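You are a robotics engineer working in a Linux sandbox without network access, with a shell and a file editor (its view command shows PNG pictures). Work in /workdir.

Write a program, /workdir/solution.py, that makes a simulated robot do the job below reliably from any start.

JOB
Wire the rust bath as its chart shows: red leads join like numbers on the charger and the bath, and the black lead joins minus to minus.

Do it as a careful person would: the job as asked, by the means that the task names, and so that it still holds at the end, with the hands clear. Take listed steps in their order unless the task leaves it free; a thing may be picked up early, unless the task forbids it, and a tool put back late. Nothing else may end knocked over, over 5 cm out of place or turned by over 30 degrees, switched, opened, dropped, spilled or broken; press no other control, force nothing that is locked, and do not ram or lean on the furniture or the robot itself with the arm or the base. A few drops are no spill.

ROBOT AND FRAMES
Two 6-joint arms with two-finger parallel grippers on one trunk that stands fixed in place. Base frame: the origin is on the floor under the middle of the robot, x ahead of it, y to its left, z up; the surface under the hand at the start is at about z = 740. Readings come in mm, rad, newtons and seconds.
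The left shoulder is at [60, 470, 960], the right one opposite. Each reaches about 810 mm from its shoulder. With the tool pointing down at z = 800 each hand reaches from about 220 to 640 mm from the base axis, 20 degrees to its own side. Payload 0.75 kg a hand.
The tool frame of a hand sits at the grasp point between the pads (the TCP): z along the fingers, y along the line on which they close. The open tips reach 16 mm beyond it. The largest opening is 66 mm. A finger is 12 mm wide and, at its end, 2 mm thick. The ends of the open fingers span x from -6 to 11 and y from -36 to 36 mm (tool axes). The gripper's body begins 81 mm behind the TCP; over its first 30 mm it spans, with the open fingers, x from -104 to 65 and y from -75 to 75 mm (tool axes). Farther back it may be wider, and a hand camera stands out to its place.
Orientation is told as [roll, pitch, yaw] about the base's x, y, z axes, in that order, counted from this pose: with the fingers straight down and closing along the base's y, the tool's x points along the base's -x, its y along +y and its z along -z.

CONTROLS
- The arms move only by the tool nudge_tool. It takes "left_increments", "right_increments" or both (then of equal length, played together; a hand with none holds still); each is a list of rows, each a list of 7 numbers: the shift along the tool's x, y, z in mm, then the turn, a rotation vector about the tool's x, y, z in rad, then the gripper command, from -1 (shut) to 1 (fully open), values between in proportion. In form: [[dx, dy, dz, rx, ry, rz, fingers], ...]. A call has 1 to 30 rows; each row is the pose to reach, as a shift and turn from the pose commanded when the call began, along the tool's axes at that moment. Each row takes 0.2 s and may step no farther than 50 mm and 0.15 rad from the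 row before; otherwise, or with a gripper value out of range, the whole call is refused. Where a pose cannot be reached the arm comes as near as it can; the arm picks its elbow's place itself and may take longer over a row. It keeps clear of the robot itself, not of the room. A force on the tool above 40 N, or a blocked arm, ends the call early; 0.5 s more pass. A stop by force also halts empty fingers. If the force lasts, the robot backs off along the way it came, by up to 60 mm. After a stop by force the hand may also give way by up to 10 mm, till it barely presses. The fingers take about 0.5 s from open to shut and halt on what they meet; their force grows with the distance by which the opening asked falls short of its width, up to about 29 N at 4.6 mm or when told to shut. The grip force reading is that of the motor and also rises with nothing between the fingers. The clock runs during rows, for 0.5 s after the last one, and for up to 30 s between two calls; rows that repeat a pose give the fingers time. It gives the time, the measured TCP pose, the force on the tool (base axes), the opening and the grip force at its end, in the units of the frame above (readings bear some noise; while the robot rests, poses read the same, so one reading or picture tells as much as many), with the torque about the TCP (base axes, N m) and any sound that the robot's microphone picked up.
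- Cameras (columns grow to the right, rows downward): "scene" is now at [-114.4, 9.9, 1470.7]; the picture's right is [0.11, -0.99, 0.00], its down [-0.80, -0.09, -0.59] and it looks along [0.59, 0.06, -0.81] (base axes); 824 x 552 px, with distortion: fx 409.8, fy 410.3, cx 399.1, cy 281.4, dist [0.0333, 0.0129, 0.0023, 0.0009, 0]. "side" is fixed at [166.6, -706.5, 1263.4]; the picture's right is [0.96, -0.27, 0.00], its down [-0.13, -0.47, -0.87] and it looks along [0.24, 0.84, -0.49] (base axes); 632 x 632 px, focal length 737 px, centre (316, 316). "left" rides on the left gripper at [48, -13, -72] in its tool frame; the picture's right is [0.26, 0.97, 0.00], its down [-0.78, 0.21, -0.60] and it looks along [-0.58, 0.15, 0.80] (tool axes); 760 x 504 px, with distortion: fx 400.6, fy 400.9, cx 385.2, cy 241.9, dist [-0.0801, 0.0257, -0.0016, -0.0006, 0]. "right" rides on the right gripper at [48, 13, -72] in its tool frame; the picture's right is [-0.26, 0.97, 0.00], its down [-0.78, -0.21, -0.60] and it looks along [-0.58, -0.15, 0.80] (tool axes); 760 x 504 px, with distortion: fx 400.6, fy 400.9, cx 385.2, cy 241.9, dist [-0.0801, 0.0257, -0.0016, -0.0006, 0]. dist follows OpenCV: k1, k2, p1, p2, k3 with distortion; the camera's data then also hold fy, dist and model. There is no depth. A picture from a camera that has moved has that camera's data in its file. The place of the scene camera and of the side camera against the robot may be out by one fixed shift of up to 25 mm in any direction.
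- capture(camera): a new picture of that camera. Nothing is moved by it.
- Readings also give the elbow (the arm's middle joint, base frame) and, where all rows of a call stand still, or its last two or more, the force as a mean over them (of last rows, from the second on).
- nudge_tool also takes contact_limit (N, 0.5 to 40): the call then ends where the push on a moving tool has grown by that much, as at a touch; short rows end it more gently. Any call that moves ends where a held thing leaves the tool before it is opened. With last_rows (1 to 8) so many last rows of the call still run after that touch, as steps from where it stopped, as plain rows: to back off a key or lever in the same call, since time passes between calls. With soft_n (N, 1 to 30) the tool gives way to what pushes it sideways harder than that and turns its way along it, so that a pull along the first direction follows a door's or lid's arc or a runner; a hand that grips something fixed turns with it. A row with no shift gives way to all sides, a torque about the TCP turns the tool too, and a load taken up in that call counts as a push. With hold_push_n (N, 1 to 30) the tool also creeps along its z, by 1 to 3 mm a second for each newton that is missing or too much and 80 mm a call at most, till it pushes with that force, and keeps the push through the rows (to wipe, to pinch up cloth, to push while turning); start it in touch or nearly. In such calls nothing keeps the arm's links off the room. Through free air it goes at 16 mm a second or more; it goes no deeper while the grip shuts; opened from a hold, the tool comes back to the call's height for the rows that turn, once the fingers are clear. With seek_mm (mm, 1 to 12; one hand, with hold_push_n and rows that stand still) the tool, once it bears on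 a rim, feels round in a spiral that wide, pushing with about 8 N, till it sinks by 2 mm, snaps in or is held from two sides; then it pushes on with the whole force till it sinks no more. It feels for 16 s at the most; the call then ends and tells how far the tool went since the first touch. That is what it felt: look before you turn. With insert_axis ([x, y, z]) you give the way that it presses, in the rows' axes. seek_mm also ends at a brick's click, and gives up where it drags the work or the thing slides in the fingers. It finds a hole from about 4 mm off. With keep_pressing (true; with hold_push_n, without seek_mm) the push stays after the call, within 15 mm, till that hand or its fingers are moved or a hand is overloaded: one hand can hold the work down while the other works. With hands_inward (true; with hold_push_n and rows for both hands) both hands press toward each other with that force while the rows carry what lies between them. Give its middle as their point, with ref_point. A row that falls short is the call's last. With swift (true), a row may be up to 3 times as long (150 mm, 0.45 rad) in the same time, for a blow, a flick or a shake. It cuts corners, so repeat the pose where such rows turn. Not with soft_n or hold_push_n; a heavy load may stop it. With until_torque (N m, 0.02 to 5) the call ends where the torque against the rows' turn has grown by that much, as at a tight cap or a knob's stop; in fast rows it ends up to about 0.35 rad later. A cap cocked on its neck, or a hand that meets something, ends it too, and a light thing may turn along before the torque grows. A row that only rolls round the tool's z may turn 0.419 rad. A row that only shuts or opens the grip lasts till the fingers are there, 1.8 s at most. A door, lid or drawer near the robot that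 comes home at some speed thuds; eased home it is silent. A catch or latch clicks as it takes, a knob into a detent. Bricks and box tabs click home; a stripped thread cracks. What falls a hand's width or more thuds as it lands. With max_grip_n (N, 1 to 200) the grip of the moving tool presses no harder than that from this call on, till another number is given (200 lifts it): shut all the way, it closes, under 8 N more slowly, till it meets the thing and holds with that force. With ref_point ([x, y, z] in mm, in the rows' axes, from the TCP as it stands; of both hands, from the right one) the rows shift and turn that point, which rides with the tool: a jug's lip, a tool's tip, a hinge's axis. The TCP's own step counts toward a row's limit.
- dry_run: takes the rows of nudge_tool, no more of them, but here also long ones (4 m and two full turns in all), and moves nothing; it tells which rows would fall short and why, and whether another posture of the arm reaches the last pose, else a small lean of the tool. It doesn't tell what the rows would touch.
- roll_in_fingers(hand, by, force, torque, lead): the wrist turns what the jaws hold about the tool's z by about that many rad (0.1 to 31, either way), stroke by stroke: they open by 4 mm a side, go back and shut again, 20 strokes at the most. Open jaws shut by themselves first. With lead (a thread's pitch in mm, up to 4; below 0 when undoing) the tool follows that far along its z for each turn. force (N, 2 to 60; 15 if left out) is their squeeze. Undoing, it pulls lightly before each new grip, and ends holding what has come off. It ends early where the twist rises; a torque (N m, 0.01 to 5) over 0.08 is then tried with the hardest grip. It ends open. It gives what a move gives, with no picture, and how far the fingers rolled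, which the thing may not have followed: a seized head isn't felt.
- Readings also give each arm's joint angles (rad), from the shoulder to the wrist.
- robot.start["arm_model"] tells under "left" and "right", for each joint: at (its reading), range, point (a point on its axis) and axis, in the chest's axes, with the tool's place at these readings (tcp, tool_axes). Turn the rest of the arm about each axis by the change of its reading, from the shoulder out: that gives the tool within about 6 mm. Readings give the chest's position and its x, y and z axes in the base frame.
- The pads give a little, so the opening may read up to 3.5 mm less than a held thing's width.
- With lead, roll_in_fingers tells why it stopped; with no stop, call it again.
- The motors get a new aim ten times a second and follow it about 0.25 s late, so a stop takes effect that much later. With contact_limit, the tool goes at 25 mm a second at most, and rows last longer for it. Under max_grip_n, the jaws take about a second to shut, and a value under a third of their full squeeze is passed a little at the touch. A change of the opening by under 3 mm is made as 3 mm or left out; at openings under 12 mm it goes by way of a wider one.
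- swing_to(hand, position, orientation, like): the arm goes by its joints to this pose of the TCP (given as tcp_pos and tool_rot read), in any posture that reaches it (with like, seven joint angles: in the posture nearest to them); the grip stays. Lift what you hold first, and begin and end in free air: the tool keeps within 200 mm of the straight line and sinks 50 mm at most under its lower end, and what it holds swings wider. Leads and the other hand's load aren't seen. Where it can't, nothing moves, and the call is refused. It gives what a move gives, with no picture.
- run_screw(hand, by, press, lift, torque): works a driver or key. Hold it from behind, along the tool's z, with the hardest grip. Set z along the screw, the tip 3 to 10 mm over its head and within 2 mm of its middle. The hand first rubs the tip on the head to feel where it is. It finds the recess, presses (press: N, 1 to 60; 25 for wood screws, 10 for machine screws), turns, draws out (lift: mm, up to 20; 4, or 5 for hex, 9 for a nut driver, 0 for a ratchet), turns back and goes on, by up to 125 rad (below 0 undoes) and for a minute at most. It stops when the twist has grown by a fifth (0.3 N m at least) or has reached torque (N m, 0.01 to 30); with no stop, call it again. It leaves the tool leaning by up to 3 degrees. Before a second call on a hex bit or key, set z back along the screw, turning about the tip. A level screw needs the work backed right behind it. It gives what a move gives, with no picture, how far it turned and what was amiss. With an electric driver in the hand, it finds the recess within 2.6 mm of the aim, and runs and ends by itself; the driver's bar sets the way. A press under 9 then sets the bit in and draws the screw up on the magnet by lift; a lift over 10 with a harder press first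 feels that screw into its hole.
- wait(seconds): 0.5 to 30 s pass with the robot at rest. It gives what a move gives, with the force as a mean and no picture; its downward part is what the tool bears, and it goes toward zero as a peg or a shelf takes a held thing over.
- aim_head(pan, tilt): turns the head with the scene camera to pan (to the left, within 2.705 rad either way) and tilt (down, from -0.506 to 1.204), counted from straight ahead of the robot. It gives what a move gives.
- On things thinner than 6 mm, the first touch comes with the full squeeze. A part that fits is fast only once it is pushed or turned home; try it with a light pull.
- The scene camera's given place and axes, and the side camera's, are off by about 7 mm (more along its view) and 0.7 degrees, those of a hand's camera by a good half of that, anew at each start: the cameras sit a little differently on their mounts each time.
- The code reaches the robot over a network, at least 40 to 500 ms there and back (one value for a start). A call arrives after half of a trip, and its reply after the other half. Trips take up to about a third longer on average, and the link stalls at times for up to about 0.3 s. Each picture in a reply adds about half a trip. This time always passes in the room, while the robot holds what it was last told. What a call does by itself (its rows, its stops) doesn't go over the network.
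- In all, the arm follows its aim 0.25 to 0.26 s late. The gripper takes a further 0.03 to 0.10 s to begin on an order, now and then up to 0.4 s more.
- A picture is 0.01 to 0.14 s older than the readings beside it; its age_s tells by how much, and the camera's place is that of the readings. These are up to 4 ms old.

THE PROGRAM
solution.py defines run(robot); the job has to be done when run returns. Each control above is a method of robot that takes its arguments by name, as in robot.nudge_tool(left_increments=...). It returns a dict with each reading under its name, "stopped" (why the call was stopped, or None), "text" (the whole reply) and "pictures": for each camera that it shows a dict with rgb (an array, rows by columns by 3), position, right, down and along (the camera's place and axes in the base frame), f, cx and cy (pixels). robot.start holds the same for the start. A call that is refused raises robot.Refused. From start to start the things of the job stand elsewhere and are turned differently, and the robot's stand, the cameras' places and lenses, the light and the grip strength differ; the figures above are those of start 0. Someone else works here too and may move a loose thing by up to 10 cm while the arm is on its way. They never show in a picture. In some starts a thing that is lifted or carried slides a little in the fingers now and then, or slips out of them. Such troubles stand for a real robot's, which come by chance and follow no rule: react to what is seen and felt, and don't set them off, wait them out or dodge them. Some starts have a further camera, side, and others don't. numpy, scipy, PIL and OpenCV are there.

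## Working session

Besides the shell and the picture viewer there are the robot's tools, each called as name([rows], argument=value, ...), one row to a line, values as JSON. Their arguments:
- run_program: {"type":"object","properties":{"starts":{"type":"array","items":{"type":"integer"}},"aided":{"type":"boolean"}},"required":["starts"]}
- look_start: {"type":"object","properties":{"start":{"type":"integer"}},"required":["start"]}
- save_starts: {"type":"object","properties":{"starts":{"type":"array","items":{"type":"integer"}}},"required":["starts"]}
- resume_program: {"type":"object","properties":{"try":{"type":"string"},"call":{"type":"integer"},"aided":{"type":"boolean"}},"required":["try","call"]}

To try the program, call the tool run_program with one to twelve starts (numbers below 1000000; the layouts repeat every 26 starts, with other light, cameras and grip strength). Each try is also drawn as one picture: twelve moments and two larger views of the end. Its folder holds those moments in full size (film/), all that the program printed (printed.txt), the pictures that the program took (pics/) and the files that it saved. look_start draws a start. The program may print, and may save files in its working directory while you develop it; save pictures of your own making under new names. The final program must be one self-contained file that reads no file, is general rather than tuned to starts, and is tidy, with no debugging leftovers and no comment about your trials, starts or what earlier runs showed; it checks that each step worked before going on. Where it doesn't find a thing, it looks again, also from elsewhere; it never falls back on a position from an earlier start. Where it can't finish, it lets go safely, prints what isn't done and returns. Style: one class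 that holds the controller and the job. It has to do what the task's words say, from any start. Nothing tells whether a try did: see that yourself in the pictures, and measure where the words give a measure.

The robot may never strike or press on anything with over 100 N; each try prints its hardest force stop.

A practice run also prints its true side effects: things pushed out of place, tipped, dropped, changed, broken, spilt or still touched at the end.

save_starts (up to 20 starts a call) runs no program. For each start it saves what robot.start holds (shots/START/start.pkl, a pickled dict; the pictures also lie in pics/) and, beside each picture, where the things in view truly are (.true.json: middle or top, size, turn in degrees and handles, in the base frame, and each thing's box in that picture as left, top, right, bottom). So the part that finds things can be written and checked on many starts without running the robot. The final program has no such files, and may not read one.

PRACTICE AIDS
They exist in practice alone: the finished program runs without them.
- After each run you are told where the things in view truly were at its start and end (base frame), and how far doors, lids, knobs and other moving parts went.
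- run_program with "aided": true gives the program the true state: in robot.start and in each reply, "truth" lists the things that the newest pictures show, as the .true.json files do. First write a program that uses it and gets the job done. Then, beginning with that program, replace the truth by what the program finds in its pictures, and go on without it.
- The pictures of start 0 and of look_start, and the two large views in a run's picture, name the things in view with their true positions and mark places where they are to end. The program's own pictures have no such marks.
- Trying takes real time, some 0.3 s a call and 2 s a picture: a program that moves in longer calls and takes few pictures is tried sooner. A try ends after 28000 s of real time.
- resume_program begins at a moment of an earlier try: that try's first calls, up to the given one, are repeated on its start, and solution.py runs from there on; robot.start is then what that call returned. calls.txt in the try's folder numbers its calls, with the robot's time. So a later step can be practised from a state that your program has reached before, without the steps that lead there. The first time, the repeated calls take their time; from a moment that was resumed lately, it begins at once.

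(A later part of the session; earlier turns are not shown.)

```bash
cd /workdir && sed -n 520,708p ctl.py
```

```text
            self.move(hand, q + UP * height, R, within=2.)
            view = self.look(hand)
            fits = lying_plugs(view, p[2], allowed=lambda spots: np.linalg.norm(spots - p, axis=1) < 30)
            seen = max([other for other in fits if other.colour == plug.colour and np.linalg.norm(other.p - p) < 18]
                       + [fit_lying(view, p, axis, plug.colour, 6.)], key=lambda other: other.edges)
            if seen.edges < 0.45:
                raise Mishap("the plug is no longer under the hand")
            p, axis = seen.p, unit(seen.axis * [1, 1, 0])
            q, R, _ = self.grasp(p, axis, *style)
            if height < 20 and np.linalg.norm((q - self.pose(hand)[0])[:2]) < 2.5:
                break
        for other in SIDES:
            if other == hand or not self.offset[other].any():
                self.offset[other] = (p - plug.p) * [1, 1, 0]
        plug.stirred = plug.mate.stirred = True
        if self.lower(hand, q, R, 6) > 11:
            raise Mishap("the fingers do not get down to the plug")
        self.creep(hand, *self.pose(hand), free=False)
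        self.set_grip(hand, 0.)
        if not 11 < self.width(hand) < 17:
            self.set_grip(hand, 32.)
            raise Mishap("the fingers did not close on the plug")
        q, R = self.pose(hand)
        self.held = Bag(hand=hand, plug=plug, p=R.T @ (np.r_[p[:2], q[2] - 6] - q), axis=R.T @ axis, style=style, home=False)
        self.move(hand, q + UP * 85 - 15 * axis, R, step=25.)
        plug.tried = []
        self.gauge(self.look(hand), anew=True)

    def hover(self, p, axis, style, height):
        """Brings the held plug so high over a spot of the table. Returns the pose in which it would lie there."""
        hand = self.held.hand
        q, R, _ = self.grasp(p + self.offset[hand], axis, *style)
        here = self.pose(hand)[0]
        if here[2] > q[2] + 120:
            self.move(hand, np.r_[q[:2] - 30 * unit(q[:2] - self.shoulder[hand][:2]), min(here[2], 930)], R)
        self.move(hand, q + UP * 70 - 20 * axis, R)
        self.move(hand, q + UP * height, R, within=4.)
        return q, R

    def lay(self, p, axis, doubt):
        held, hand = self.held, self.held.hand
        q, R = self.hover(p, axis, (held.style[0], 0, held.style[2]), doubt + 13)
        self.lower(hand, q, R, doubt)
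        held.plug.p, held.plug.axis = p, axis
        held.plug.laid.append((p, axis))
        self.held = None
        self.set_grip(hand, 30.)
        self.move(hand, self.pose(hand)[0] + UP * 60, R)

    def misfit(self):
        """By how much the held plug's slant (rad) and its place along its own axis (mm) differ from those for plugging."""
        return (np.arctan2(self.held.axis[0], self.held.axis[2]) - self.SLANT,
                self.held.p @ [np.sin(self.SLANT), 0, np.cos(self.SLANT)] - 11)

    def sits_well(self):
        return np.all(np.abs(self.misfit()) < (0.14, 4.5))

    def trim(self):
        """Brings the held plug into its place for plugging. Pressed flat on the table in a light grip, it turns between the
        pads till the fingertips meet the table; taken anew a little higher, it turns further."""
        held, hand = self.held, self.held.hand
        for _ in range(3):
            if self.sits_well():
                return
            held.style = (self.SLANT, 0, False)
            _, p, axis = self.better_place(held.plug, None, {hand: (1, held.style)})
            held.plug.laid.append((p, axis))
            q, R = self.hover(p, axis, held.style, 28)
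            self.set_grip(hand, 0., 5.)
            self.lower(hand, q, R, 11)
            for again in range(3):
                if again:
                    slant, along = self.misfit()
                    along = along - np.clip(along, -2, 2)
                    R = self.grasp(p, axis, self.SLANT - np.clip(slant, -0.04 * again, 0.04 * again), 0)[1]
                    self.set_grip(hand, 20.)
                    self.move(hand, self.pose(hand)[0] + along * axis + min(1.5 + 15 * abs(slant), 5) * UP, R, within=1.5)
                    held.p = held.p - along * held.axis
                    self.set_grip(hand, 0., 5.)
                self.bear(hand, R, 5.)
                self.creep(hand, *self.pose(hand), free=False)
                held.axis = unit(held.axis + 2 * R.T @ axis)
                self.gauge(self.look(hand), anew=True)
                if self.sits_well():
                    break
            self.set_grip(hand, 0.)
            self.move(hand, self.pose(hand)[0] + UP * 70, R, step=25.)
            self.gauge(self.look(hand), anew=True)
        if not self.sits_well():
            raise Mishap("the plug does not take its slant")

    def rake(self, plug):
        """Draws a plug out with the fingertips from where it lies too close to something to be gripped."""
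        ways = []
        for heading in heading_of(plug.axis) + np.array([1.1, 1.57, 2.04, -1.1, -1.57, -2.04]):
            out = -level(heading)
            gain, far = max((min(0.5, max(self.best_grasp(hand, plug, False, (plug.p + far * out, plug.axis))[0] for hand in SIDES)) - far / 400, far)
                            for far in (20, 35, 50, 70))
            if gain <= 0:
                continue
            for hand in SIDES:
                for lean, beyond in zip(*grid((0.15, 0.3, 0.45, 0.6), (16, 11, 6))):
                    R = tool_axes(heading, lean)
                    grasp = -beyond * out - 7 * UP - R @ [8.3, 0, 15]
                    ease = min(self.ease(hand, plug.p + self.offset[hand] + grasp + more, R) for more in (0, far * out, 60 * (out + UP)))
                    merit = min(1, ease, (self.room(hand, plug.p + grasp, R, 12, plug) + 1) / 5)
                    ways.append((merit * (gain + beyond / 16 - 0.4 * lean + 0.2 * abs(np.cross(out, plug.axis)[2])), hand, grasp, R, out, far + beyond - 7))
        merit, hand, grasp, R, out, far = max(ways, key=lambda way: way[0], default=(0,) * 6)
        if merit <= 0:
            raise Mishap("the plug is out of the hands' reach")
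        for height in (130, 60):
            self.move(hand, plug.p + self.offset[hand] + grasp + 60 * out + height * UP, R, within=8.)
        q = self.spot(hand, plug)[0] * [1, 1, 0] + plug.p[2] * UP + grasp
        self.grip[hand] = 12.
        self.move(hand, q + 26 * UP, R, within=2.)
        q = q + (self.lower(hand, q, R, 12) + 1) * UP
        plug.stirred = True
        for part in np.linspace(0, far, int(far / 12) + 2)[1:]:
            self.creep(hand, q + part * out, R)
        self.move(hand, q + far * out + 70 * UP, R)
        plug.p, plug.tried = plug.p + (far - 7) * out, []

    def aim(self, device, name, heading, *offsets):
        """The pose to ask of the holding hand so that the pin truly stands at these offsets from a socket."""
        known = self.belief(self.held.hand, device)
        p, R = self.plugging_pose(self.held.hand, self.socket(device, name) + known.p - device.p, heading, self.held, *offsets)
        return p, known.tilt.T @ R

    def approach(self, device, name, heading):
        """Brings the pin close to a socket by sight, and starts again from further off where it loses sight of it.

        Tells whether a cord lies near the socket."""
        hand = self.held.hand
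        lookouts = self.LOOKOUTS.copy()
        while lookouts[0, 0] < 170 and self.ease(hand, *self.aim(device, name, heading, *lookouts[0])) < 0.4:
            lookouts[0] += (12, 0, -2, -0.02)
        p, R = self.aim(device, name, heading, *lookouts[0])
        before = [p + [-back, 0, -10] for back in (40, 20)]
        self.move(hand, next((q for q in before if self.ease(hand, q, R) > 0.3), p), R)
        for again in range(3):
            covered = []
            for offsets, within, spans in zip(lookouts, (12., 5., 2.5), ((110,), (18, 30), (6, 15))):
                self.move(hand, *self.aim(device, name, heading, *(offsets + again * np.array([12, -4, 3, 0]))), within=within)
                covered.append(self.sight(hand, device, name, *spans))
                if covered[-1] is None:
                    break
            else:
                return max(covered[1:]) > 0.03
            device.seen_by.pop(hand, None)
        raise Mishap(f"the {hand} hand does not see the {device.name}")

    def alight(self, device, name, heading, aside, drift=np.zeros(3)):
        """Sets the pin down lightly, so far beside a socket, allowing for the drift of the arm. Returns the pose aimed at."""
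        hand = self.held.hand
        p, R = self.aim(device, name, heading, 0, aside)
        if self.pose(hand)[0][2] < p[2] + 5:
            self.creep(hand, np.r_[self.pose(hand)[0][:2], p[2] + 9], R)
        self.move(hand, p - drift + 9 * UP, R, within=2.5)
        self.lower(hand, p - drift, R, 2)
        return p, R

    def sweep(self, device, name, heading):
        """Runs the pin round a socket from beside it, to push any cord out of the way."""
        hand = self.held.hand
        for angle in np.radians(np.arange(0, 406, 45)):
            p, R = self.aim(device, name, heading, 10.5 * np.sin(angle), 10.5 * np.cos(angle))
            self.creep(hand, np.r_[p[:2], max(self.pose(hand)[0][2], p[2] - 2)], R, free=False, push=1.5)

    def sound(self, device, name):
        """With the pin pressed on a device's top, learns how far it is from the camera, which a picture tells only roughly."""
        held, hand = self.held, self.held.hand
        self.sight(hand, device, name, 2, 6)
        (p, R), known = self.pose(hand), self.belief(hand, device)
        ball, R = held.p + (TIP - PIN) * held.axis, known.tilt @ R
        ray = unit(ball - self.mount[hand].p)
        held.p = held.p + ray * np.clip((known.p[2] + PIN - (p + R @ ball)[2]) / (R @ ray)[2], -6, 6)

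    def press(self, top):
        """Pushes the held plug down ever harder from where its pin has come to rest, twisting it to and fro once it is in the
        hole, and easing off if the hand wanders; top is the hand's height with the pin's tip at the rim. Returns the depth."""
        hand, tip, force = self.held.hand, self.held.p + TIP * self.held.axis, 5.
        p, R = self.pose(hand)
        line, depth = p + R @ tip, top - p[2]
        for side in (1, -1) * 12:
            (p, Q), home = self.pose(hand), self.held.home
            at = p + Q @ tip
            line = at if depth < 5 else line
            Q = turn(UP * 0.07 * side * (depth > 5 and not home)) @ R
            self.creep(hand, np.r_[line[:2], at[2]] - Q @ tip, Q, free=False, push=force)
```

```bash
cd /workdir && cat vis.py
```

```text
from collections import Counter
from types import SimpleNamespace as Bag
import cv2
import numpy as np
from scipy.optimize import linear_sum_assignment
from scipy.sparse import coo_matrix
from scipy.sparse.csgraph import dijkstra
from scipy.spatial.transform import Rotation

UP = np.array([0., 0., 1.])
RED, GOLD, DARK, GREEN, BLUE, WHITE = range(6)


def unit(v):
    v = np.asarray(v, float)
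    return v / np.maximum(np.linalg.norm(v, axis=-1, keepdims=True), 1e-9)


def turn(v):
    return Rotation.from_rotvec(v).as_matrix()


def turn_of(R):
    return Rotation.from_matrix(R).as_rotvec()


def ramp(v, low, high):
    return np.clip((v - low) / (high - low), 0, 1)


def make_view(pic):
    """A picture with its camera, its edge channels and its colour classes."""
    u, _, vt = np.linalg.svd(np.stack([pic["right"], pic["down"], pic["along"]], 1))
    rgb = cv2.GaussianBlur(pic["rgb"].astype(np.float32), (0, 0), 0.6)
    few = rgb[::4, ::4].reshape(-1, 3) + 1
    tint = few / few.mean(1, keepdims=True)
    neutral = (np.abs(tint - 1).max(1) < 0.12) & (few.mean(1) > 85)
    bright = 170.
    if neutral.sum() > 200:
        rgb /= np.median(tint[neutral], 0).astype(np.float32)
        bright = np.median(few[neutral].mean(1))
    r, g, b = cv2.split(rgb)
    grey = (r + g + b) / 3
    red = ramp((r - np.maximum(g, b)) / (r + 30), 0.24, 0.42)
    gold = ramp((g - b) / (g + 30), 0.07, 0.2) * (1 - red)
    blue = ramp((b - r) / (b + 30), 0.08, 0.2)
    pale = 1 - np.maximum(np.maximum(red, gold), blue)
    return Bag(rgb=pic["rgb"], p=np.array(pic["position"], float), R=u @ vt, hidden=np.zeros(r.shape, bool),
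               f=np.array([pic["f"], pic.get("fy", pic["f"])]), c=np.array([pic["cx"], pic["cy"]]),
               dist=np.array(pic.get("dist", np.zeros(5)), float),
               edge=np.stack([r - g, 1.5 * (g - b), -110 * np.log(grey + 15), g, 1.5 * (b - r), np.minimum(g, r)]),
               hue=np.stack([220 * (r - g) / (r + g + 20), 330 * (g - b) / (g + b + 20), -110 * np.log(grey + 15)]),
               paint=np.stack([red, gold, ramp(grey / bright, 0.66, 0.5) * pale, 0 * red, blue,
                               ramp(grey / bright, 0.6, 0.85) * pale]))


def project(view, points):
    q = (np.asarray(points, float) - view.p) @ view.R
    depth = np.maximum(q[..., 2], 1e-3)
    x, y = np.clip(q[..., 0] / depth, -2, 2), np.clip(q[..., 1] / depth, -2, 2)
    k1, k2, p1, p2, k3 = view.dist
    r2 = x * x + y * y
    k = 1 + r2 * (k1 + r2 * (k2 + r2 * k3))
    return view.c + view.f * np.stack([x * k + 2 * p1 * x * y + p2 * (r2 + 2 * x * x),
                                       y * k + p1 * (r2 + 2 * y * y) + 2 * p2 * x * y], -1)


def rays(view, pixels):
    K = np.array([[view.f[0], 0, view.c[0]], [0, view.f[1], view.c[1]], [0, 0, 1]])
    n = cv2.undistortPoints(np.asarray(pixels, float).reshape(-1, 1, 2), K, view.dist)[:, 0]
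    return np.c_[n, np.ones(len(n))] @ view.R.T


def on_level(view, pixels, z):
    r = rays(view, pixels)
    return view.p + r * (z - view.p[2]) / np.minimum(r[:, 2:], -1e-3)


def inside(view, px, rim=1):
    h, w = view.rgb.shape[:2]
    return (px[..., 0] >= rim) & (px[..., 0] < w - 1 - rim) & (px[..., 1] >= rim) & (px[..., 1] < h - 1 - rim)


def in_sight(view, px, rim=2):
    h, w = view.hidden.shape
    return inside(view, px, rim) & ~view.hidden[np.clip(px[..., 1], 0, h - 1).astype(int), np.clip(px[..., 0], 0, w - 1).astype(int)]


def grid(*ranges):
    return [g.ravel() for g in np.meshgrid(*ranges)]


def sample(stack, layer, px):
    x = np.clip(px[..., 0], 0, stack.shape[2] - 1.001)
    y = np.clip(px[..., 1], 0, stack.shape[1] - 1.001)
    i, j = y.astype(int), x.astype(int)
    x, y = x - j, y - i
    return ((stack[layer, i, j] * (1 - x) + stack[layer, i, j + 1] * x) * (1 - y)
            + (stack[layer, i + 1, j] * (1 - x) + stack[layer, i + 1, j + 1] * x) * y)


def find_edges(view, outline, reach):
    """For each outline point, the nearest place along its normal where its channel falls."""
    points, along, layer = outline[:, :3], outline[:, 3:6], outline[:, 6].astype(int)
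    px = project(view, points)
    t = unit(project(view, points + 0.05 * along) - px)
    normal = np.stack([-t[:, 1], t[:, 0]], 1)
    steps = np.arange(-reach - 1.5, reach + 1.6, 0.5)
    line = px[:, None] + normal[:, None] * steps[:, None]
    profile = sum(sample(view.edge, layer[:, None], line + k * t[:, None]) for k in (-1, 0, 1)) / 3
    fall = profile[:, :-4] - profile[:, 4:]
    steps = steps[2:-2]
    peak = (fall[:, 1:-1] >= fall[:, :-2]) & (fall[:, 1:-1] >= fall[:, 2:]) & in_sight(view, line[:, 3:-3])
    merit = np.where(peak, np.sqrt(np.maximum(fall[:, 1:-1], 0)) * (1 - 0.4 * (steps[1:-1] / reach) ** 2), 0)
    k, n = merit.argmax(1) + 1, np.arange(len(px))
    a, b, c = fall[n, k - 1], fall[n, k], fall[n, k + 1]
    offset = steps[k] + 0.25 * np.clip((a - c) / np.minimum(a - 2 * b + c, -1e-6), -1, 1)
    return px + normal * offset[:, None], normal, ramp(b, 8, 28) * (merit.max(1) > 0)


def edge_support(view, outline, shifts, turns, gap):
    """For each of several poses of an outline, the share of it that has an edge within gap pixels."""
    points = outline[:, :3] @ turns.transpose(0, 2, 1) + shifts[:, None]
    px = project(view, points)
    t = unit(project(view, points + 0.05 * outline[:, 3:6] @ turns.transpose(0, 2, 1)) - px)
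    normal = gap * np.stack([-t[..., 1], t[..., 0]], -1)
    layer = outline[:, 6].astype(int)
    fall = sample(view.edge, layer, px - normal) - sample(view.edge, layer, px + normal)
    return (np.sqrt(ramp(fall, 5, 120)) * in_sight(view, px)).mean(1)


def fit_outline(view, outline_of, spread, reaches, start=None):
    """Fits the parameters of an outline to the picture; spread is their prior deviation about zero."""
    spread = np.asarray(spread, float)
    x = np.zeros(len(spread)) if start is None else np.array(start, float)
    for reach in reaches:
        outline = outline_of(x)
        found, normal, trust = find_edges(view, outline, reach)
        px = project(view, outline[:, :3])
        miss = ((found - px) * normal).sum(1)
        J = np.stack([((project(view, outline_of(x + d)[:, :3]) - px) * normal).sum(1) * 100
                      for d in np.diag(spread / 100)], 1)
        step = np.zeros(len(x))
        for scale in (reach / 2, reach / 3, reach / 4, reach / 5):
            w = trust / (1 + ((miss - J @ step) / max(scale, 0.6)) ** 2) ** 2
            info = J.T @ (J * w[:, None]) + np.eye(len(x))
            step = np.linalg.solve(info, J.T @ (w * miss) - x / spread)
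        x = x + step * spread
    left = miss - J @ step
    return Bag(x=x, good=trust * (np.abs(left) < 1.3), shown=in_sight(view, px, 3), px=px, miss=left, found=found,
               cov=np.linalg.inv(info) * np.outer(spread, spread))


def circle(x, y, radius, layer, n):
    a = np.arange(n) * 2 * np.pi / n
    return np.c_[x + radius * np.cos(a), y + radius * np.sin(a), 0 * a, -np.sin(a), np.cos(a), 0 * a, np.full(n, layer)]


def placed(outline, p, R):
    return np.c_[outline[:, :3] @ R.T + p, outline[:, 3:6] @ R.T, outline[:, 6]]


def strip(a, b, n, layer):
    a, b = np.asarray(a, float), np.asarray(b, float)
    at = a + (b - a) * (np.arange(n)[:, None] + 0.5) / n
    return np.c_[at, np.tile(unit(b - a), (n, 1)), np.full(n, layer)]


def finger_outline(width):
    """The edges of both fingers that the hand's camera sees, in tool axes."""
    parts = []
    for side in (1, -1):
        at = np.array([(14.3, 15.1, -15), (8.5, 2.5, 14), (8, 0, 15), (-1.3, 0, 15), (-2, 0.1, 14), (-14.2, 3.5, -20)])
        at = (at + [0, width / 2, 0]) * [1, side, 1]
        part = np.vstack([strip(at[0], at[1], 14, DARK), strip(at[2], at[3], 5, DARK), strip(at[4], at[5], 14, DARK)])
        part[:, 3:6] *= side
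        parts.append(part)
    return np.vstack(parts)


def finger_mask(view, p, R, width, sides=(1, -1)):
    mask = np.zeros(view.rgb.shape[:2], np.uint8)
    tip = [(8.3, 0, 15), (8.3, 2, 15), (-1.6, 0, 15), (-25, 6.5, -50), (16, 19, -24), (14.3, 3, -15), (23, 6, -45), (0, 22, -50)]
    root = [(16, 19, -24), (25, 23, -38), (27, 23, -50), (23, 6, -45), (-25, 6.5, -50), (-25, 25, -65), (20, 40, -62), (20, 4, -62)]
    for side in sides:
        for part in (tip, root):
            px = project(view, p + ((np.array(part) + [0, width / 2, 0]) * [1, side, 1]) @ R.T)
            cv2.fillConvexPoly(mask, cv2.convexHull(px.round().astype(np.int32)), 1)
    return cv2.dilate(mask, np.ones((3, 3), np.uint8)).astype(bool)


BODY, TIP, PIN = 14.5, 30.5, 1.85
ENDS = slice(-17, None)


def plug_outline(eye, centre, axis, colour):
    """The silhouette of a banana plug seen from eye; centre is the middle of its body, axis points to the pin.

    The sides come first, then the ENDS of the body and of the pin."""
    half, body, pin, tip = BODY, 7.5, PIN, TIP
    across = unit(np.cross(centre - eye, axis))
    away = np.cross(axis, across)
    range_ = (centre - eye) @ away
    parts = []
    for s0, r0, s1, r1, n, layer in ((1.5 - half, body, half - 1.5, body, 12, colour), (half + 3, pin, tip - 2, pin, 8, GOLD),
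                                     (-22.5, 3.1, -half - 3, 3.95, 5, colour)):
        for side in (1, -1):
            lean = r0 / range_
            out = side * across * np.sqrt(1 - lean ** 2) - away * lean
            ends = [centre + s0 * axis + r0 * out, centre + s1 * axis + r1 * out]
            parts.append(strip(*ends[::side], n, layer))
    for s, r, end, angles, layer in ((half, body, 1, (-.95, -.75, -.55, .55, .75, .95), colour), (-half, body, -1, (-1.1, -.9, .9, 1.1), colour)):
        a = np.array(angles)[:, None]
        rim = away * -np.sign((centre + s * axis - eye) @ axis) * end
        at = centre + s * axis + r * (np.sin(a) * across + np.cos(a) * rim)
        parts.append(np.c_[at, -end * (np.cos(a) * across - np.sin(a) * rim), np.full(len(a), layer)])
    a = np.linspace(-0.9, 0.9, 7)[:, None]
    ball = centre + (tip - pin) * axis
    ahead = np.cross(across, unit(ball - eye))
    parts.append(np.c_[ball + pin * (np.sin(a) * across + np.cos(a) * ahead), np.sin(a) * ahead - np.cos(a) * across, np.full(7, GOLD)])
    return np.vstack(parts)


def plug_score(view, centres, axes, colour):
    """How well plugs at these poses agree with the colours of the picture, from 0 to 1."""
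    across = unit(np.cross(centres - view.p, axes))
    pad = 2 * np.linalg.norm(centres[0] - view.p) / view.f[0]
    groups = (([(s, t) for s in (-10, -5, 0, 5, 10) for t in (-4, 0, 4)], colour, 1, 0),
              ([(-18, 0), (-21, 0)], colour, 1, 0.3),
              ([(20, 0), (23, 0), (26, 0)], GOLD, 1, 0.4),
              ([(s, t * (10.5 + pad)) for s in (-9, 0, 9) for t in (-1, 1)], colour, 0, 0),
              ([(s, t * (6 + pad)) for s in (17 + pad, 25, -20 - pad) for t in (-1, 1)] + [(25, 0), (34, 0)], colour, 0, 0),
              ([(24, -5 - pad), (24, 5 + pad), (35 + pad, 0)], GOLD, 0, 0.6))
    score = 1.0
    for spots, layer, wanted, floor in groups:
        s, t = np.array(spots, float).T
        px = project(view, centres[:, None] + s[:, None] * axes[:, None] + t[:, None] * across[:, None])
        match = np.where(in_sight(view, px), 1 - np.abs(sample(view.paint, layer, px) - wanted), 0.2 if wanted else 0.8)
        score = score * (floor + (1 - floor) * match.mean(1))
    return score


def fit_lying(view, p, axis, colour, lift):
    """Sharpens the pose of a lying plug on its outline; its height may be out by lift."""
    grain = np.linalg.norm(p - view.p) / view.f[0]
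    yaw, ahead, aside = grid(np.radians(np.arange(-12, 13, 3)), np.arange(-4, 4.1), np.arange(-4.2, 4.3, 0.7))
    shifts = p + ahead[:, None] * axis + aside[:, None] * np.cross(UP, axis)
    turns = turn(yaw[:, None] * UP)
    best = edge_support(view, placed(plug_outline(view.p, p, axis, colour), -p, np.eye(3)), shifts, turns, max(1.3, 0.8 / grain)).argmax()
    p, axis = shifts[best], turns[best] @ axis

    def pose(x):
        return p + x[:3], unit(axis + x[3] * np.cross(UP, axis) + x[4] * UP)

    fit = fit_outline(view, lambda x: plug_outline(view.p, *pose(x), colour), [4, 4, lift, .15, 0.02 * lift + 0.02], [max(2., 1.3 / grain), 2, 2, 2])
    p, axis = pose(fit.x)
    return Bag(p=p, axis=axis, colour=colour, fit=fit, paint=plug_score(view, p[None], axis[None], colour)[0],
               edges=fit.good.sum() / (0.7 * fit.shown.sum() + 0.3 * len(fit.good)))


def lying_plugs(view, z=747.5, lift=6., allowed=lambda spots: True):
    """The plugs that lie level at height z."""
    yaw, ahead, aside = grid(np.radians(np.arange(0, 360, 8)), np.arange(-9, 10, 3), (-2, 0, 2))
    axes = np.c_[np.cos(yaw), np.sin(yaw), 0 * yaw]
    shifts = ahead[:, None] * axes + aside[:, None] * np.cross(UP, axes)
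    plugs = []
    for colour in (RED, DARK):
        depth = cv2.distanceTransform(((view.paint[colour] > 0.5) & ~view.hidden).astype(np.uint8), cv2.DIST_L2, 5)
        rows, columns = np.nonzero((depth >= cv2.dilate(depth, np.ones((5, 5), np.uint8))) & (depth > 1.5))
        if not len(rows):
            continue
        spots = on_level(view, np.c_[columns, rows], z)
        radius = depth[rows, columns] * ((spots - view.p) @ view.R[:, 2]) / view.f[0]
        keep = (radius > 4) & (radius < 14) & (np.abs(spots[:, 0] - 450) < 300) & (np.abs(spots[:, 1]) < 600) & allowed(spots)
        tried = np.zeros((0, 3))
        for spot in spots[keep][np.argsort(-radius[keep])]:
            if (np.linalg.norm(tried - spot, axis=1) < 7).any():
                continue
            tried = np.vstack([tried, spot])
            score = plug_score(view, spot + shifts, axes, colour)
            if score.max() > 0.25:
                best = (score > 0.9 * score.max()) & (axes @ axes[score.argmax()] > 0)
                plugs.append(fit_lying(view, spot + shifts[best].mean(0), unit(axes[best].mean(0)), colour, lift))
    plugs.sort(key=lambda plug: -plug.edges * plug.paint ** 0.5)
    return [a for i, a in enumerate(plugs) if all(np.linalg.norm(a.p - b.p) > 14 for b in plugs[:i])]


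CELL = 2.5
CELLS = np.stack(np.meshgrid(np.arange(160, 680, CELL), np.arange(-480, 560, CELL), [742.], indexing="ij"), -1)[:, :, 0]


def cell_of(points):
    at = np.round((points[..., :2] - CELLS[0, 0, :2]) / CELL).astype(int)
    return np.clip(at[..., 0], 0, CELLS.shape[0] - 1), np.clip(at[..., 1], 0, CELLS.shape[1] - 1)


def cord_map(view, colour):
    """How much each cell of the table looks like a cord or a plug of this colour, from 0 to 1."""
    tone = sample(view.edge, colour, project(view, CELLS)).astype(np.float32)
    return ramp(cv2.morphologyEx(tone, cv2.MORPH_TOPHAT, np.ones((11, 11), np.uint8)), 12, 40)


def cord_lengths(view, ends, colour):
    """The lengths of the ways between cord ends on the table, where bare table counts many times over."""
    toll = 21 - 20 * cord_map(view, colour)
    index = np.arange(toll.size).reshape(toll.shape)
    links = [(index[:-1], index[1:], 1), (index[:, :-1], index[:, 1:], 1), (index[:-1, :-1], index[1:, 1:], 1.41), (index[:-1, 1:], index[1:, :-1], 1.41)]
    a, b = (np.concatenate([link[i].ravel() for link in links]) for i in (0, 1))
    steps = np.concatenate([np.full(link[0].size, link[2] * CELL) for link in links])
    graph = coo_matrix((steps * (toll.ravel()[a] + toll.ravel()[b]) / 2, (a, b)), (toll.size, toll.size))
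    nodes = index[cell_of(ends)]
    return dijkstra(graph, directed=False, indices=nodes)[:, nodes]
```

```bash
cd /workdir && cat dev.py geo.py debug.py build.py
```

```text
from vis import *


def box_outline(eye, low, high, layer, pitch):
    """The silhouette of a box as seen from eye, all in the box's axes."""
    low, high = np.array(low, float), np.array(high, float)
    parts = []
    for i in range(3):
        j, k = (i + 1) % 3, (i + 2) % 3
        for sj in (-1, 1):
            for sk in (-1, 1):
                a = low.copy()
                a[j], a[k] = (high if sj > 0 else low)[j], (high if sk > 0 else low)[k]
                faces_j, faces_k = sj * (eye[j] - a[j]) > 0, sk * (eye[k] - a[k]) > 0
                if faces_j != faces_k and not (i < 2 and a[2] == low[2]):
                    b = a.copy()
                    a[i], b[i] = low[i] + 3, high[i] - 3
                    ends = (a, b) if (sj * sk > 0) == faces_j else (b, a)
                    parts.append(strip(*ends, max(2, int((high[i] - low[i]) / pitch)), layer))
    return np.vstack(parts) if parts else np.zeros((0, 7))


def rectangle(x0, x1, y0, y1, layer, pitch):
    corners = np.array([(x0, y0, 0), (x1, y0, 0), (x1, y1, 0), (x0, y1, 0), (x0, y0, 0)], float)
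    return np.vstack([strip(a, b, int(np.linalg.norm(b - a) / pitch), layer) for a, b in zip(corners, corners[1:])])


def spots(xs, ys, zs, layer, wanted):
    return np.stack(grid(xs, ys, zs), 1), layer, wanted


def charger_model():
    row, pitch = -15.9, 38.8
    sockets = {name: np.array([row, (2 - i) * pitch, 0]) for i, name in enumerate(("1", "2", "3", "4", "minus"))}

    def outline(eye):
        parts = [box_outline(eye, (-64.4, -99.5, -75), (64.4, 99.5, 0), BLUE, 8), rectangle(19.5, 59.8, -92, -36.7, WHITE, 6)]
        for name, (x, y, _) in sockets.items():
            parts += [circle(x, y, 10.55, DARK if name == "minus" else RED, 24), circle(x, y, 2.2, DARK, 6)]
        return np.vstack(parts)

    reds = np.array([p + d for name, p in sockets.items() if name != "minus" for d in ((6, 0, 0), (-6, 0, 0), (0, 6, 0), (0, -6, 0))])
    groups = [(reds, RED, 1), spots([row], pitch * np.arange(-2.5, 3), [0], BLUE, 1), spots([row - 5, row + 5], [-2 * pitch - 5, -2 * pitch + 5], [0], RED, 0),
              spots([20, 35, 50], [-20, 10, 40, 70, 90], [0], BLUE, 1), spots([22, 34, 46], [-82, -63, -44], [0], WHITE, 1),
              spots([-58], [-90, -57, -19, 19, 57, 90], [0], BLUE, 1), spots([-30, 10, 40], [-112, 112], [0], BLUE, 0), spots([77], [-60, 0, 60], [0], BLUE, 0)]
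    return Bag(name="charger", top=820., half=np.array([65., 100.]), solids=[(0, 65, 100, 820)], sockets=sockets, outline=outline,
               groups=groups, watched=np.vstack([circle(0, 0, radius, 0, 40)[:, :3] for radius in (13, 15)]), filled={})


def bath_model():
    sockets = {name: np.array([x, y, 0.]) for name, x, y in (("1", 49, 85), ("2", -40, 85), ("3", 49, -85), ("4", -40, -85), ("minus", -25.1, 0))}

    def outline(eye):
        parts = []
        for name, (x, y, _) in sockets.items():
            parts += [circle(x, y, 9.85, GOLD, 24), circle(x, y, 2.1, DARK, 6),
                      box_outline(eye, (x - 34.5, y - 17.8, -18), (x + 15.4, y + 17.8, 0), DARK if name == "minus" else RED, 6)]
        return np.vstack(parts)

    def around(names, offsets):
        return np.array([sockets[name] + (*d, 0) for name in names for d in offsets])

    ring, block = ((6, 0), (-6, 0), (0, 6), (0, -6)), ((10, 14), (10, -14), (-12, 14), (-12, -14), (-28, 14), (-28, -14))
    groups = [(around(sockets, ring), GOLD, 1), (around("1234", block), RED, 1), (around(["minus"], block[:4]), DARK, 1),
              (around("1234", ((-10, 33), (-10, -33))), RED, 0)]
    return Bag(name="bath", top=846., half=np.array([84., 122.]), solids=[(0, 84, 122, 822), (-5, 71, 104, 846)], sockets=sockets,
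               outline=outline, groups=groups, watched=np.vstack([circle(0, 0, radius, 0, 40)[:, :3] for radius in (6, 8)]), filled={})


def uncovered(model, eye, points):
    """Which points of a device are not behind a plug that stands on it; all in the device's axes."""
    clear = np.ones(len(points), bool)
    sight = unit(points - eye)
    for name in model.filled:
        for height in (3, 13, 23, 33):
            middle = model.sockets[name] + height * UP - eye
            clear &= np.linalg.norm(middle - (sight @ middle)[:, None] * sight, axis=1) > 9
    return clear


def device_score(view, model, eye, shifts, turns):
    groups = [(points[uncovered(model, eye, points)], layer, wanted) for points, layer, wanted in model.groups]
    if model.filled:
        stands = [(model.sockets[name] + height * UP, plug.colour) for name, plug in model.filled.items() for height in (10, 18, 26)]
        groups.append((np.array([at for at, _ in stands]), np.array([colour for _, colour in stands]), 1))
    score = 1.0
    for points, layer, wanted in groups:
        px = project(view, points @ turns.transpose(0, 2, 1) + shifts[:, None])
        seen = in_sight(view, px)
        match, unseen = 1 - np.abs(sample(view.paint, layer, px) - wanted), 0.2 * len(points) + 0.1
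        score = score * (0.1 + 0.9 * ((match * seen).sum(1) + 0.5 * unseen) / (seen.sum(1) + unseen))
    return score


def fit_device(view, model, p, R, spread, reaches, pivot):
    eye = R.T @ (view.p - p)
    outline = model.outline(eye)
    depth = (outline[:, :3] @ R.T + p - view.p) @ view.R[:, 2]
    sight = unit(eye - outline[:, :3])
    outline = outline[(depth > 30) & (sight[:, 2] > 0.16) & uncovered(model, eye, outline[:, :3])]

    def pose(x):
        return pivot + x[:3] + turn(x[3:]) @ (p - pivot), turn(x[3:]) @ R

    fit = fit_outline(view, lambda x: placed(outline, *pose(x)), spread, reaches)
    p, R = pose(fit.x)
    discs = {name: fit.good[np.linalg.norm(outline[:, :3] - at, axis=1) < 11].sum() for name, at in model.sockets.items()}
    return Bag(p=p, R=R, fit=fit, discs=discs, score=fit.good.sum() / (fit.shown.sum() + 30))


def find_device(view, model, p, R, span, twist, spread, step, pivot=None):
    """Searches within span (mm) and twist (rad) of a pose for the best fit; turns are about pivot."""
    dx, dy, yaw = grid(*[step * np.arange(-(span // step), span // step + 1)] * 2, np.linspace(-twist, twist, 2 * int(twist / 0.07) + 1))
    shifts, turns, eye = p + np.c_[dx, dy, 0 * dx] @ R.T, R @ turn(yaw[:, None] * UP), R.T @ (view.p - p)
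    score = np.concatenate([device_score(view, model, eye, shifts[i:i + 4000], turns[i:i + 4000]) for i in range(0, len(dx), 4000)])
    score *= 1 - 0.3 * (dx ** 2 + dy ** 2) / (span + 1) ** 2 / 2
    grain = np.linalg.norm(model.sockets["minus"] - eye) / view.f[0]
    reaches = np.clip(np.array([2, 1.4, 0.8, 0.4]) * step / grain, 2, 25).tolist() + [3, 2]
    fits = []
    while len(fits) < 4 and score.max() > 0:
        best = score.argmax()
        fits.append(fit_device(view, model, shifts[best], turns[best], spread, reaches, shifts[best] if pivot is None else pivot))
        score[np.linalg.norm(shifts - shifts[best], axis=1) < 15] = 0
    return max(fits, key=lambda found: found.score)
SIDES = {"left": 1, "right": -1}
STRAIGHT_DOWN = np.diag([-1., 1., -1.])
TABLE = 740.
LYING = TABLE + 7.5
CORD = 490.
SLACK = 350.
TRAIL = 385.
UPRIGHT = np.pi / 2
JOINTS = (0, 1, 3, 4, 5, 6)
PLAY = np.radians([0.16, 0.8, 0.34, 0.05, 0.2, 0.05])
STIFFNESS = 1000 * np.array([150., 230, 260, 57, 87, 10])


def tool_axes(heading, lean=0., roll=0.):
    """A tool that faces heading, with its fingers leaning that way and rolled about that direction."""
    return Rotation.from_euler("ZXY", [heading, roll, -lean]).as_matrix() @ STRAIGHT_DOWN


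def level(heading):
    return np.array([np.cos(heading), np.sin(heading), 0.])


def heading_of(v):
    return np.arctan2(v[1], v[0])


def wrapped(angle):
    return (angle + np.pi) % (2 * np.pi) - np.pi


def aligning(a, b):
    """The least turn that takes the direction a to b."""
    return turn(unit(np.cross(a, b)) * np.arccos(np.clip(a @ b, -1, 1)))


def gripper_points(hand, width):
    """Points on the hull of the gripper in tool axes, and which of them lie on the fingers."""
    fingers = [(x, side * (width / 2 + 2 + 0.3 * (16 - z)), z) for side in (1, -1) for z in (15, 5, -8, -22, -36, -50, -62)
               for x in (min(8 + 0.3 * (16 - z), 28), max(-2 - 0.39 * (16 - z), -28))]
    body = np.vstack([np.stack(grid(*part), 1) for part in (
        ((-20, 0, 20), np.linspace(-75, 75, 13), [-73]), ((-32, 32), np.linspace(-75, 75, 7), [-100]),
        ((45, 65), np.array((-10, 0, 10)) - 16 * SIDES[hand], (-73, -93)),
        ((-65, -106), (-21, 0, 21), [-105]), ([-118], (-21, 0, 21), [-133]), ((-35, 35), (-35, 0, 35), (-140, -180, -220)))])
    return np.vstack([fingers, body]), np.arange(len(fingers) + len(body)) < len(fingers)


def box_distance(points, centre, heading, half):
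    d = np.abs((points - centre) @ turn(UP * heading)) - half
    return np.linalg.norm(np.maximum(d, 0), axis=-1) + np.minimum(d.max(-1), 0)


def twist_between(start, goal):
    return np.r_[goal[0] - start[0], turn_of(goal[1] @ start[1].T)]


def fit_held(view, p, axis, colour, search):
    """Fits a plug between the fingers, in tool axes: about the given pose, or after a search all round it."""
    across = np.array([0., 1, 0])
    if search:
        along, deep, pitch = grid(np.arange(-12, 13.), np.arange(-8, 9, 2.), np.arange(-.4, .41, .1))
        shifts, turns = p + along[:, None] * axis + deep[:, None] * np.cross(axis, across), turn(pitch[:, None] * across)
        best = edge_support(view, placed(plug_outline(view.p, p, axis, colour), -p, np.eye(3)), shifts, turns, 3.).argmax()
        p, axis = shifts[best], turns[best] @ axis
    away = np.cross(axis, across)

    def pose(x):
        return p + x[0] * axis + x[1] * away + x[2] * across, turn(x[3] * across + x[4] * away) @ axis

    spread, reaches = ([4, 3, .5, .1, .02], [6, 3, 2, 2]) if search else ([.5, .2, .3, .003, .005], [3, 2])
    fit = fit_outline(view, lambda x: plug_outline(view.p, *pose(x), colour), spread, reaches)
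    p, axis = pose(fit.x)
    return Bag(p=p, axis=axis, fit=fit, ends=fit.good[ENDS].mean(), score=fit.good.sum() / max(fit.shown.sum(), 30))


# ======== development only ========
import time as _time, pickle as _pickle, traceback as _tb
from PIL import Image as _Image, ImageDraw as _Draw
np.set_printoptions(precision=1, suppress=True, linewidth=250)
_log = open("log.txt", "w"); _views = []; _S = Bag(depth=0, n=0, truth=None, w=None)
def L(*a): _log.write(" " * _S.depth + " ".join(str(x) for x in a) + "\n"); _log.flush()
def _s(v):
    if isinstance(v, Bag):
        if hasattr(v, "name"): return v.name
        if hasattr(v, "rgb"): return "view"
        if hasattr(v, "colour"): return "plug%s%s" % ("RGK"[v.colour], v.p[:2].round())
        return "bag"
    if isinstance(v, np.ndarray):
        if v.shape == (3, 3): return "R" + str(np.degrees(Rotation.from_matrix(v @ STRAIGHT_DOWN).as_euler("ZXY")).round())
        return str(v.round(2))
    if isinstance(v, (tuple, list)): return "(" + ",".join(_s(x) for x in v[:8]) + ")"
    if isinstance(v, float): return "%.2f" % v
    return str(v)
def _flush():
    while _views:
        n, v, fits = _views.pop()
        im = _Image.fromarray((255 * (v.rgb / 255.) ** .8).astype(np.uint8)); d = _Draw.Draw(im)
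        for f in fits:
            for p, g, s in zip(f.px, f.good, f.shown):
                if s: d.rectangle([p[0] - .5, p[1] - .5, p[0] + .5, p[1] + .5], fill=(0, 255, 0) if g > .4 else (255, 0, 255))
        im.save("o%03d.jpg" % n, quality=88)
def _rec(name, pick):
    f = globals()[name]
    def g(view, *a, **k):
        r = f(view, *a, **k)
        if _views: _views[-1][2].extend(pick(r))
        if name == "find_device" and len(a) > 7:
            with open("fits.pkl", "ab") as o: _pickle.dump(dict(n=_S.n, pic=_S.pic, p=view.p, R=view.R, tcp=view.tcp, hidden=np.packbits(view.hidden), dev=a[0].name, filled={n: p.colour for n, p in a[0].filled.items()}, args=a[1:], found=(r.p, r.R, r.score, r.discs)), o)
        if name == "find_device": L("  dev", a[0].name, r.p, np.degrees(turn_of(r.R @ a[2].T)), "d", r.p - a[1], "score %.2f" % r.score, [int(x) for x in r.discs.values()])
        if name == "fit_held": L("  held", a[3], "%.2f %.2f" % (r.score, r.ends), r.p, "slant %.1f" % np.degrees(np.arctan2(r.axis[0], r.axis[2])))
        if name == "lying_plugs": L("  plugs", " ".join("%s%s%d/%d" % ("RGK"[p.colour], p.p.round().astype(int), p.paint * 100, p.edges * 100) for p in r if p.edges > .4))
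        return r
    globals()[name] = g
_rec("find_device", lambda r: [r.fit]); _rec("lying_plugs", lambda r: [p.fit for p in r if p.edges > .45]); _rec("fit_held", lambda r: [r.fit])
_mv = make_view
def make_view(pic):
    _flush(); v = _mv(pic); _views.append((_S.n, v, [])); return v
class _Robot:
    def __init__(s, r): s.r = r; s.start = r.start; s.Refused = r.Refused
    def __getattr__(s, name):
        def f(**k):
            r = getattr(s.r, name)(**k); _S.n += 1
            if name == "capture":
                T = r.get("truth"); o = ""; pic = r["pictures"][k["camera"]]
                if k["camera"] == "scene": _S.scene = dict(pic, rgb=cv2.imencode(".png", pic["rgb"])[1])
                else: _S.pic = {a: b for a, b in pic.items() if a != "rgb"}
                if T and k["camera"] != "scene":
                    p = _S.w.pose(k["camera"])[0]; P = [t for t in T if "plug" in t["name"]]
                    if P: t = min(P, key=lambda t: np.linalg.norm(t["centre"] - p)); o = "true %s tilt %s yaw %s" % (t["centre"], t["tilt"], t["yaw"])
                L("  #%d pic" % _S.n, k["camera"], o)
            elif name == "nudge_tool":
                h = "left" if "left_increments" in k else "right"; opt = {a: b for a, b in k.items() if "incr" not in a and a != "insert_axis"}
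                extra = [l.replace("the commanded pose is now the measured one", "RB").replace(" tool went since the first touch", "").replace("the force on the tool changed", "touch")[:110] for l in r["text"].split("\n") if l and not l.startswith(("left_", "right_", "time", "chest", "head ", "left joints allow", "right joints allow"))]
                L("  #%d t%.0f" % (_S.n, r["time_s"]), h[0], len(k[h + "_increments"]), _S.goal, "->", np.array(r[h + "_tcp_pos"]), "F", np.array(r[h + "_force"]).round(), "w", r[h + "_grip_width"], opt or "", extra or "")
            return r
        return f
def _state(w):
    ix = lambda p: next((i for i, q in enumerate(w.plugs) if q is p), None)
    return dict(devices=[(d.p, d.heading, d.seen_by, {n: ix(p) for n, p in d.filled.items()}) for d in w.devices], offset=w.offset, table=w.table, mount=w.mount,
                plugs=[dict(vars(p), mate=ix(p.mate), socket=p.socket and (p.socket[0].name == "bath", p.socket[1])) for p in w.plugs], leads={n: ix(p) for n, p in w.leads.items()},
                pic=_S.scene, last={k: v for k, v in w.last.items() if k not in ("pictures", "truth")})
def _trace(name):
    f = getattr(Wiring, name)
    def g(self, *a, **k):
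        if name == "advance": _pickle.dump(_state(self), open("s%04d.pkl" % _S.n, "wb"))
        _S.w = self; L(name, *map(_s, a)); _S.depth += 1
        try:
            r = f(self, *a, **k)
            if name == "sound": L("= sounded", self.held.p)
            elif name == "survey": L("= stands", " ".join("%s%s:%.2f" % (d.name[0], n, self.stands(d, n)) for d in self.devices for n in d.filled), "loose", [_s(p) + "?" * (not p.seen) for p in self.plugs if not p.socket])
            elif r is not None: L("=", _s(r))
            if name == "take": L("mount", [(m.p - m.told_p, round(m.quality, 2)) for m in self.mount.values()], "offset", list(self.offset.values()))
            return r
        except Mishap as m:
            L("!!", m); raise
        finally: _S.depth -= 1
    setattr(Wiring, name, g)
for _n in "advance survey choose_plug take lay insert shift spot sound lower recover press search rake regrip put_back sweep trim approach sight".split():
    if hasattr(Wiring, _n): _trace(_n)
def _goal(name):
    f = getattr(Wiring, name)
    def g(self, hand, p, R, *a, **k):
        _S.goal = "%s%s%s" % (name[0], p, " F%d" % k["push"] if k.get("push") else ""); r = f(self, hand, p, R, *a, **k); _S.goal = ""; return r
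    setattr(Wiring, name, g)
_S.goal = ""; _goal("move"); _goal("creep")
_print = print; LIMIT = 4; _S.mishaps = 0
class _Enough(Exception): pass
def print(*a):
    L(*a)
    if str(a[0]).startswith("mishap: "):
        _S.mishaps += 1
        if _S.mishaps > LIMIT: raise _Enough()
    if str(a[0]).startswith(("not wired", "all five")): _print(*a, "mishaps", _S.mishaps)
_sg = Wiring.set_grip
def _set_grip(self, hand, width, force=200.):
    if width == 26. and "truth" in self.robot.start: L("gap"); self.look(hand); L("= 0 ")
    _sg(self, hand, width, force)
Wiring.set_grip = _set_grip
def run(robot):
    try: Wiring(_Robot(robot)).run()
    except _Enough: _print("gave up")
    except Exception: L(_tb.format_exc()); _print(_tb.format_exc()[-300:])
    _flush()
import sys
parts=[open('vis.py').read(), open('dev.py').read().replace('from vis import *\n\n\n',''), open('geo.py').read(), open('ctl.py').read()]
s='\n\n'.join(p.strip('\n')+'\n' for p in parts)
open('lib.py','w').write(s)
extra=''.join('\n'+a+'\n' for a in sys.argv[1:] if a!='final')
open('solution.py','w').write(s+(open('debug.py').read()+extra if 'final' not in sys.argv else ''))
```

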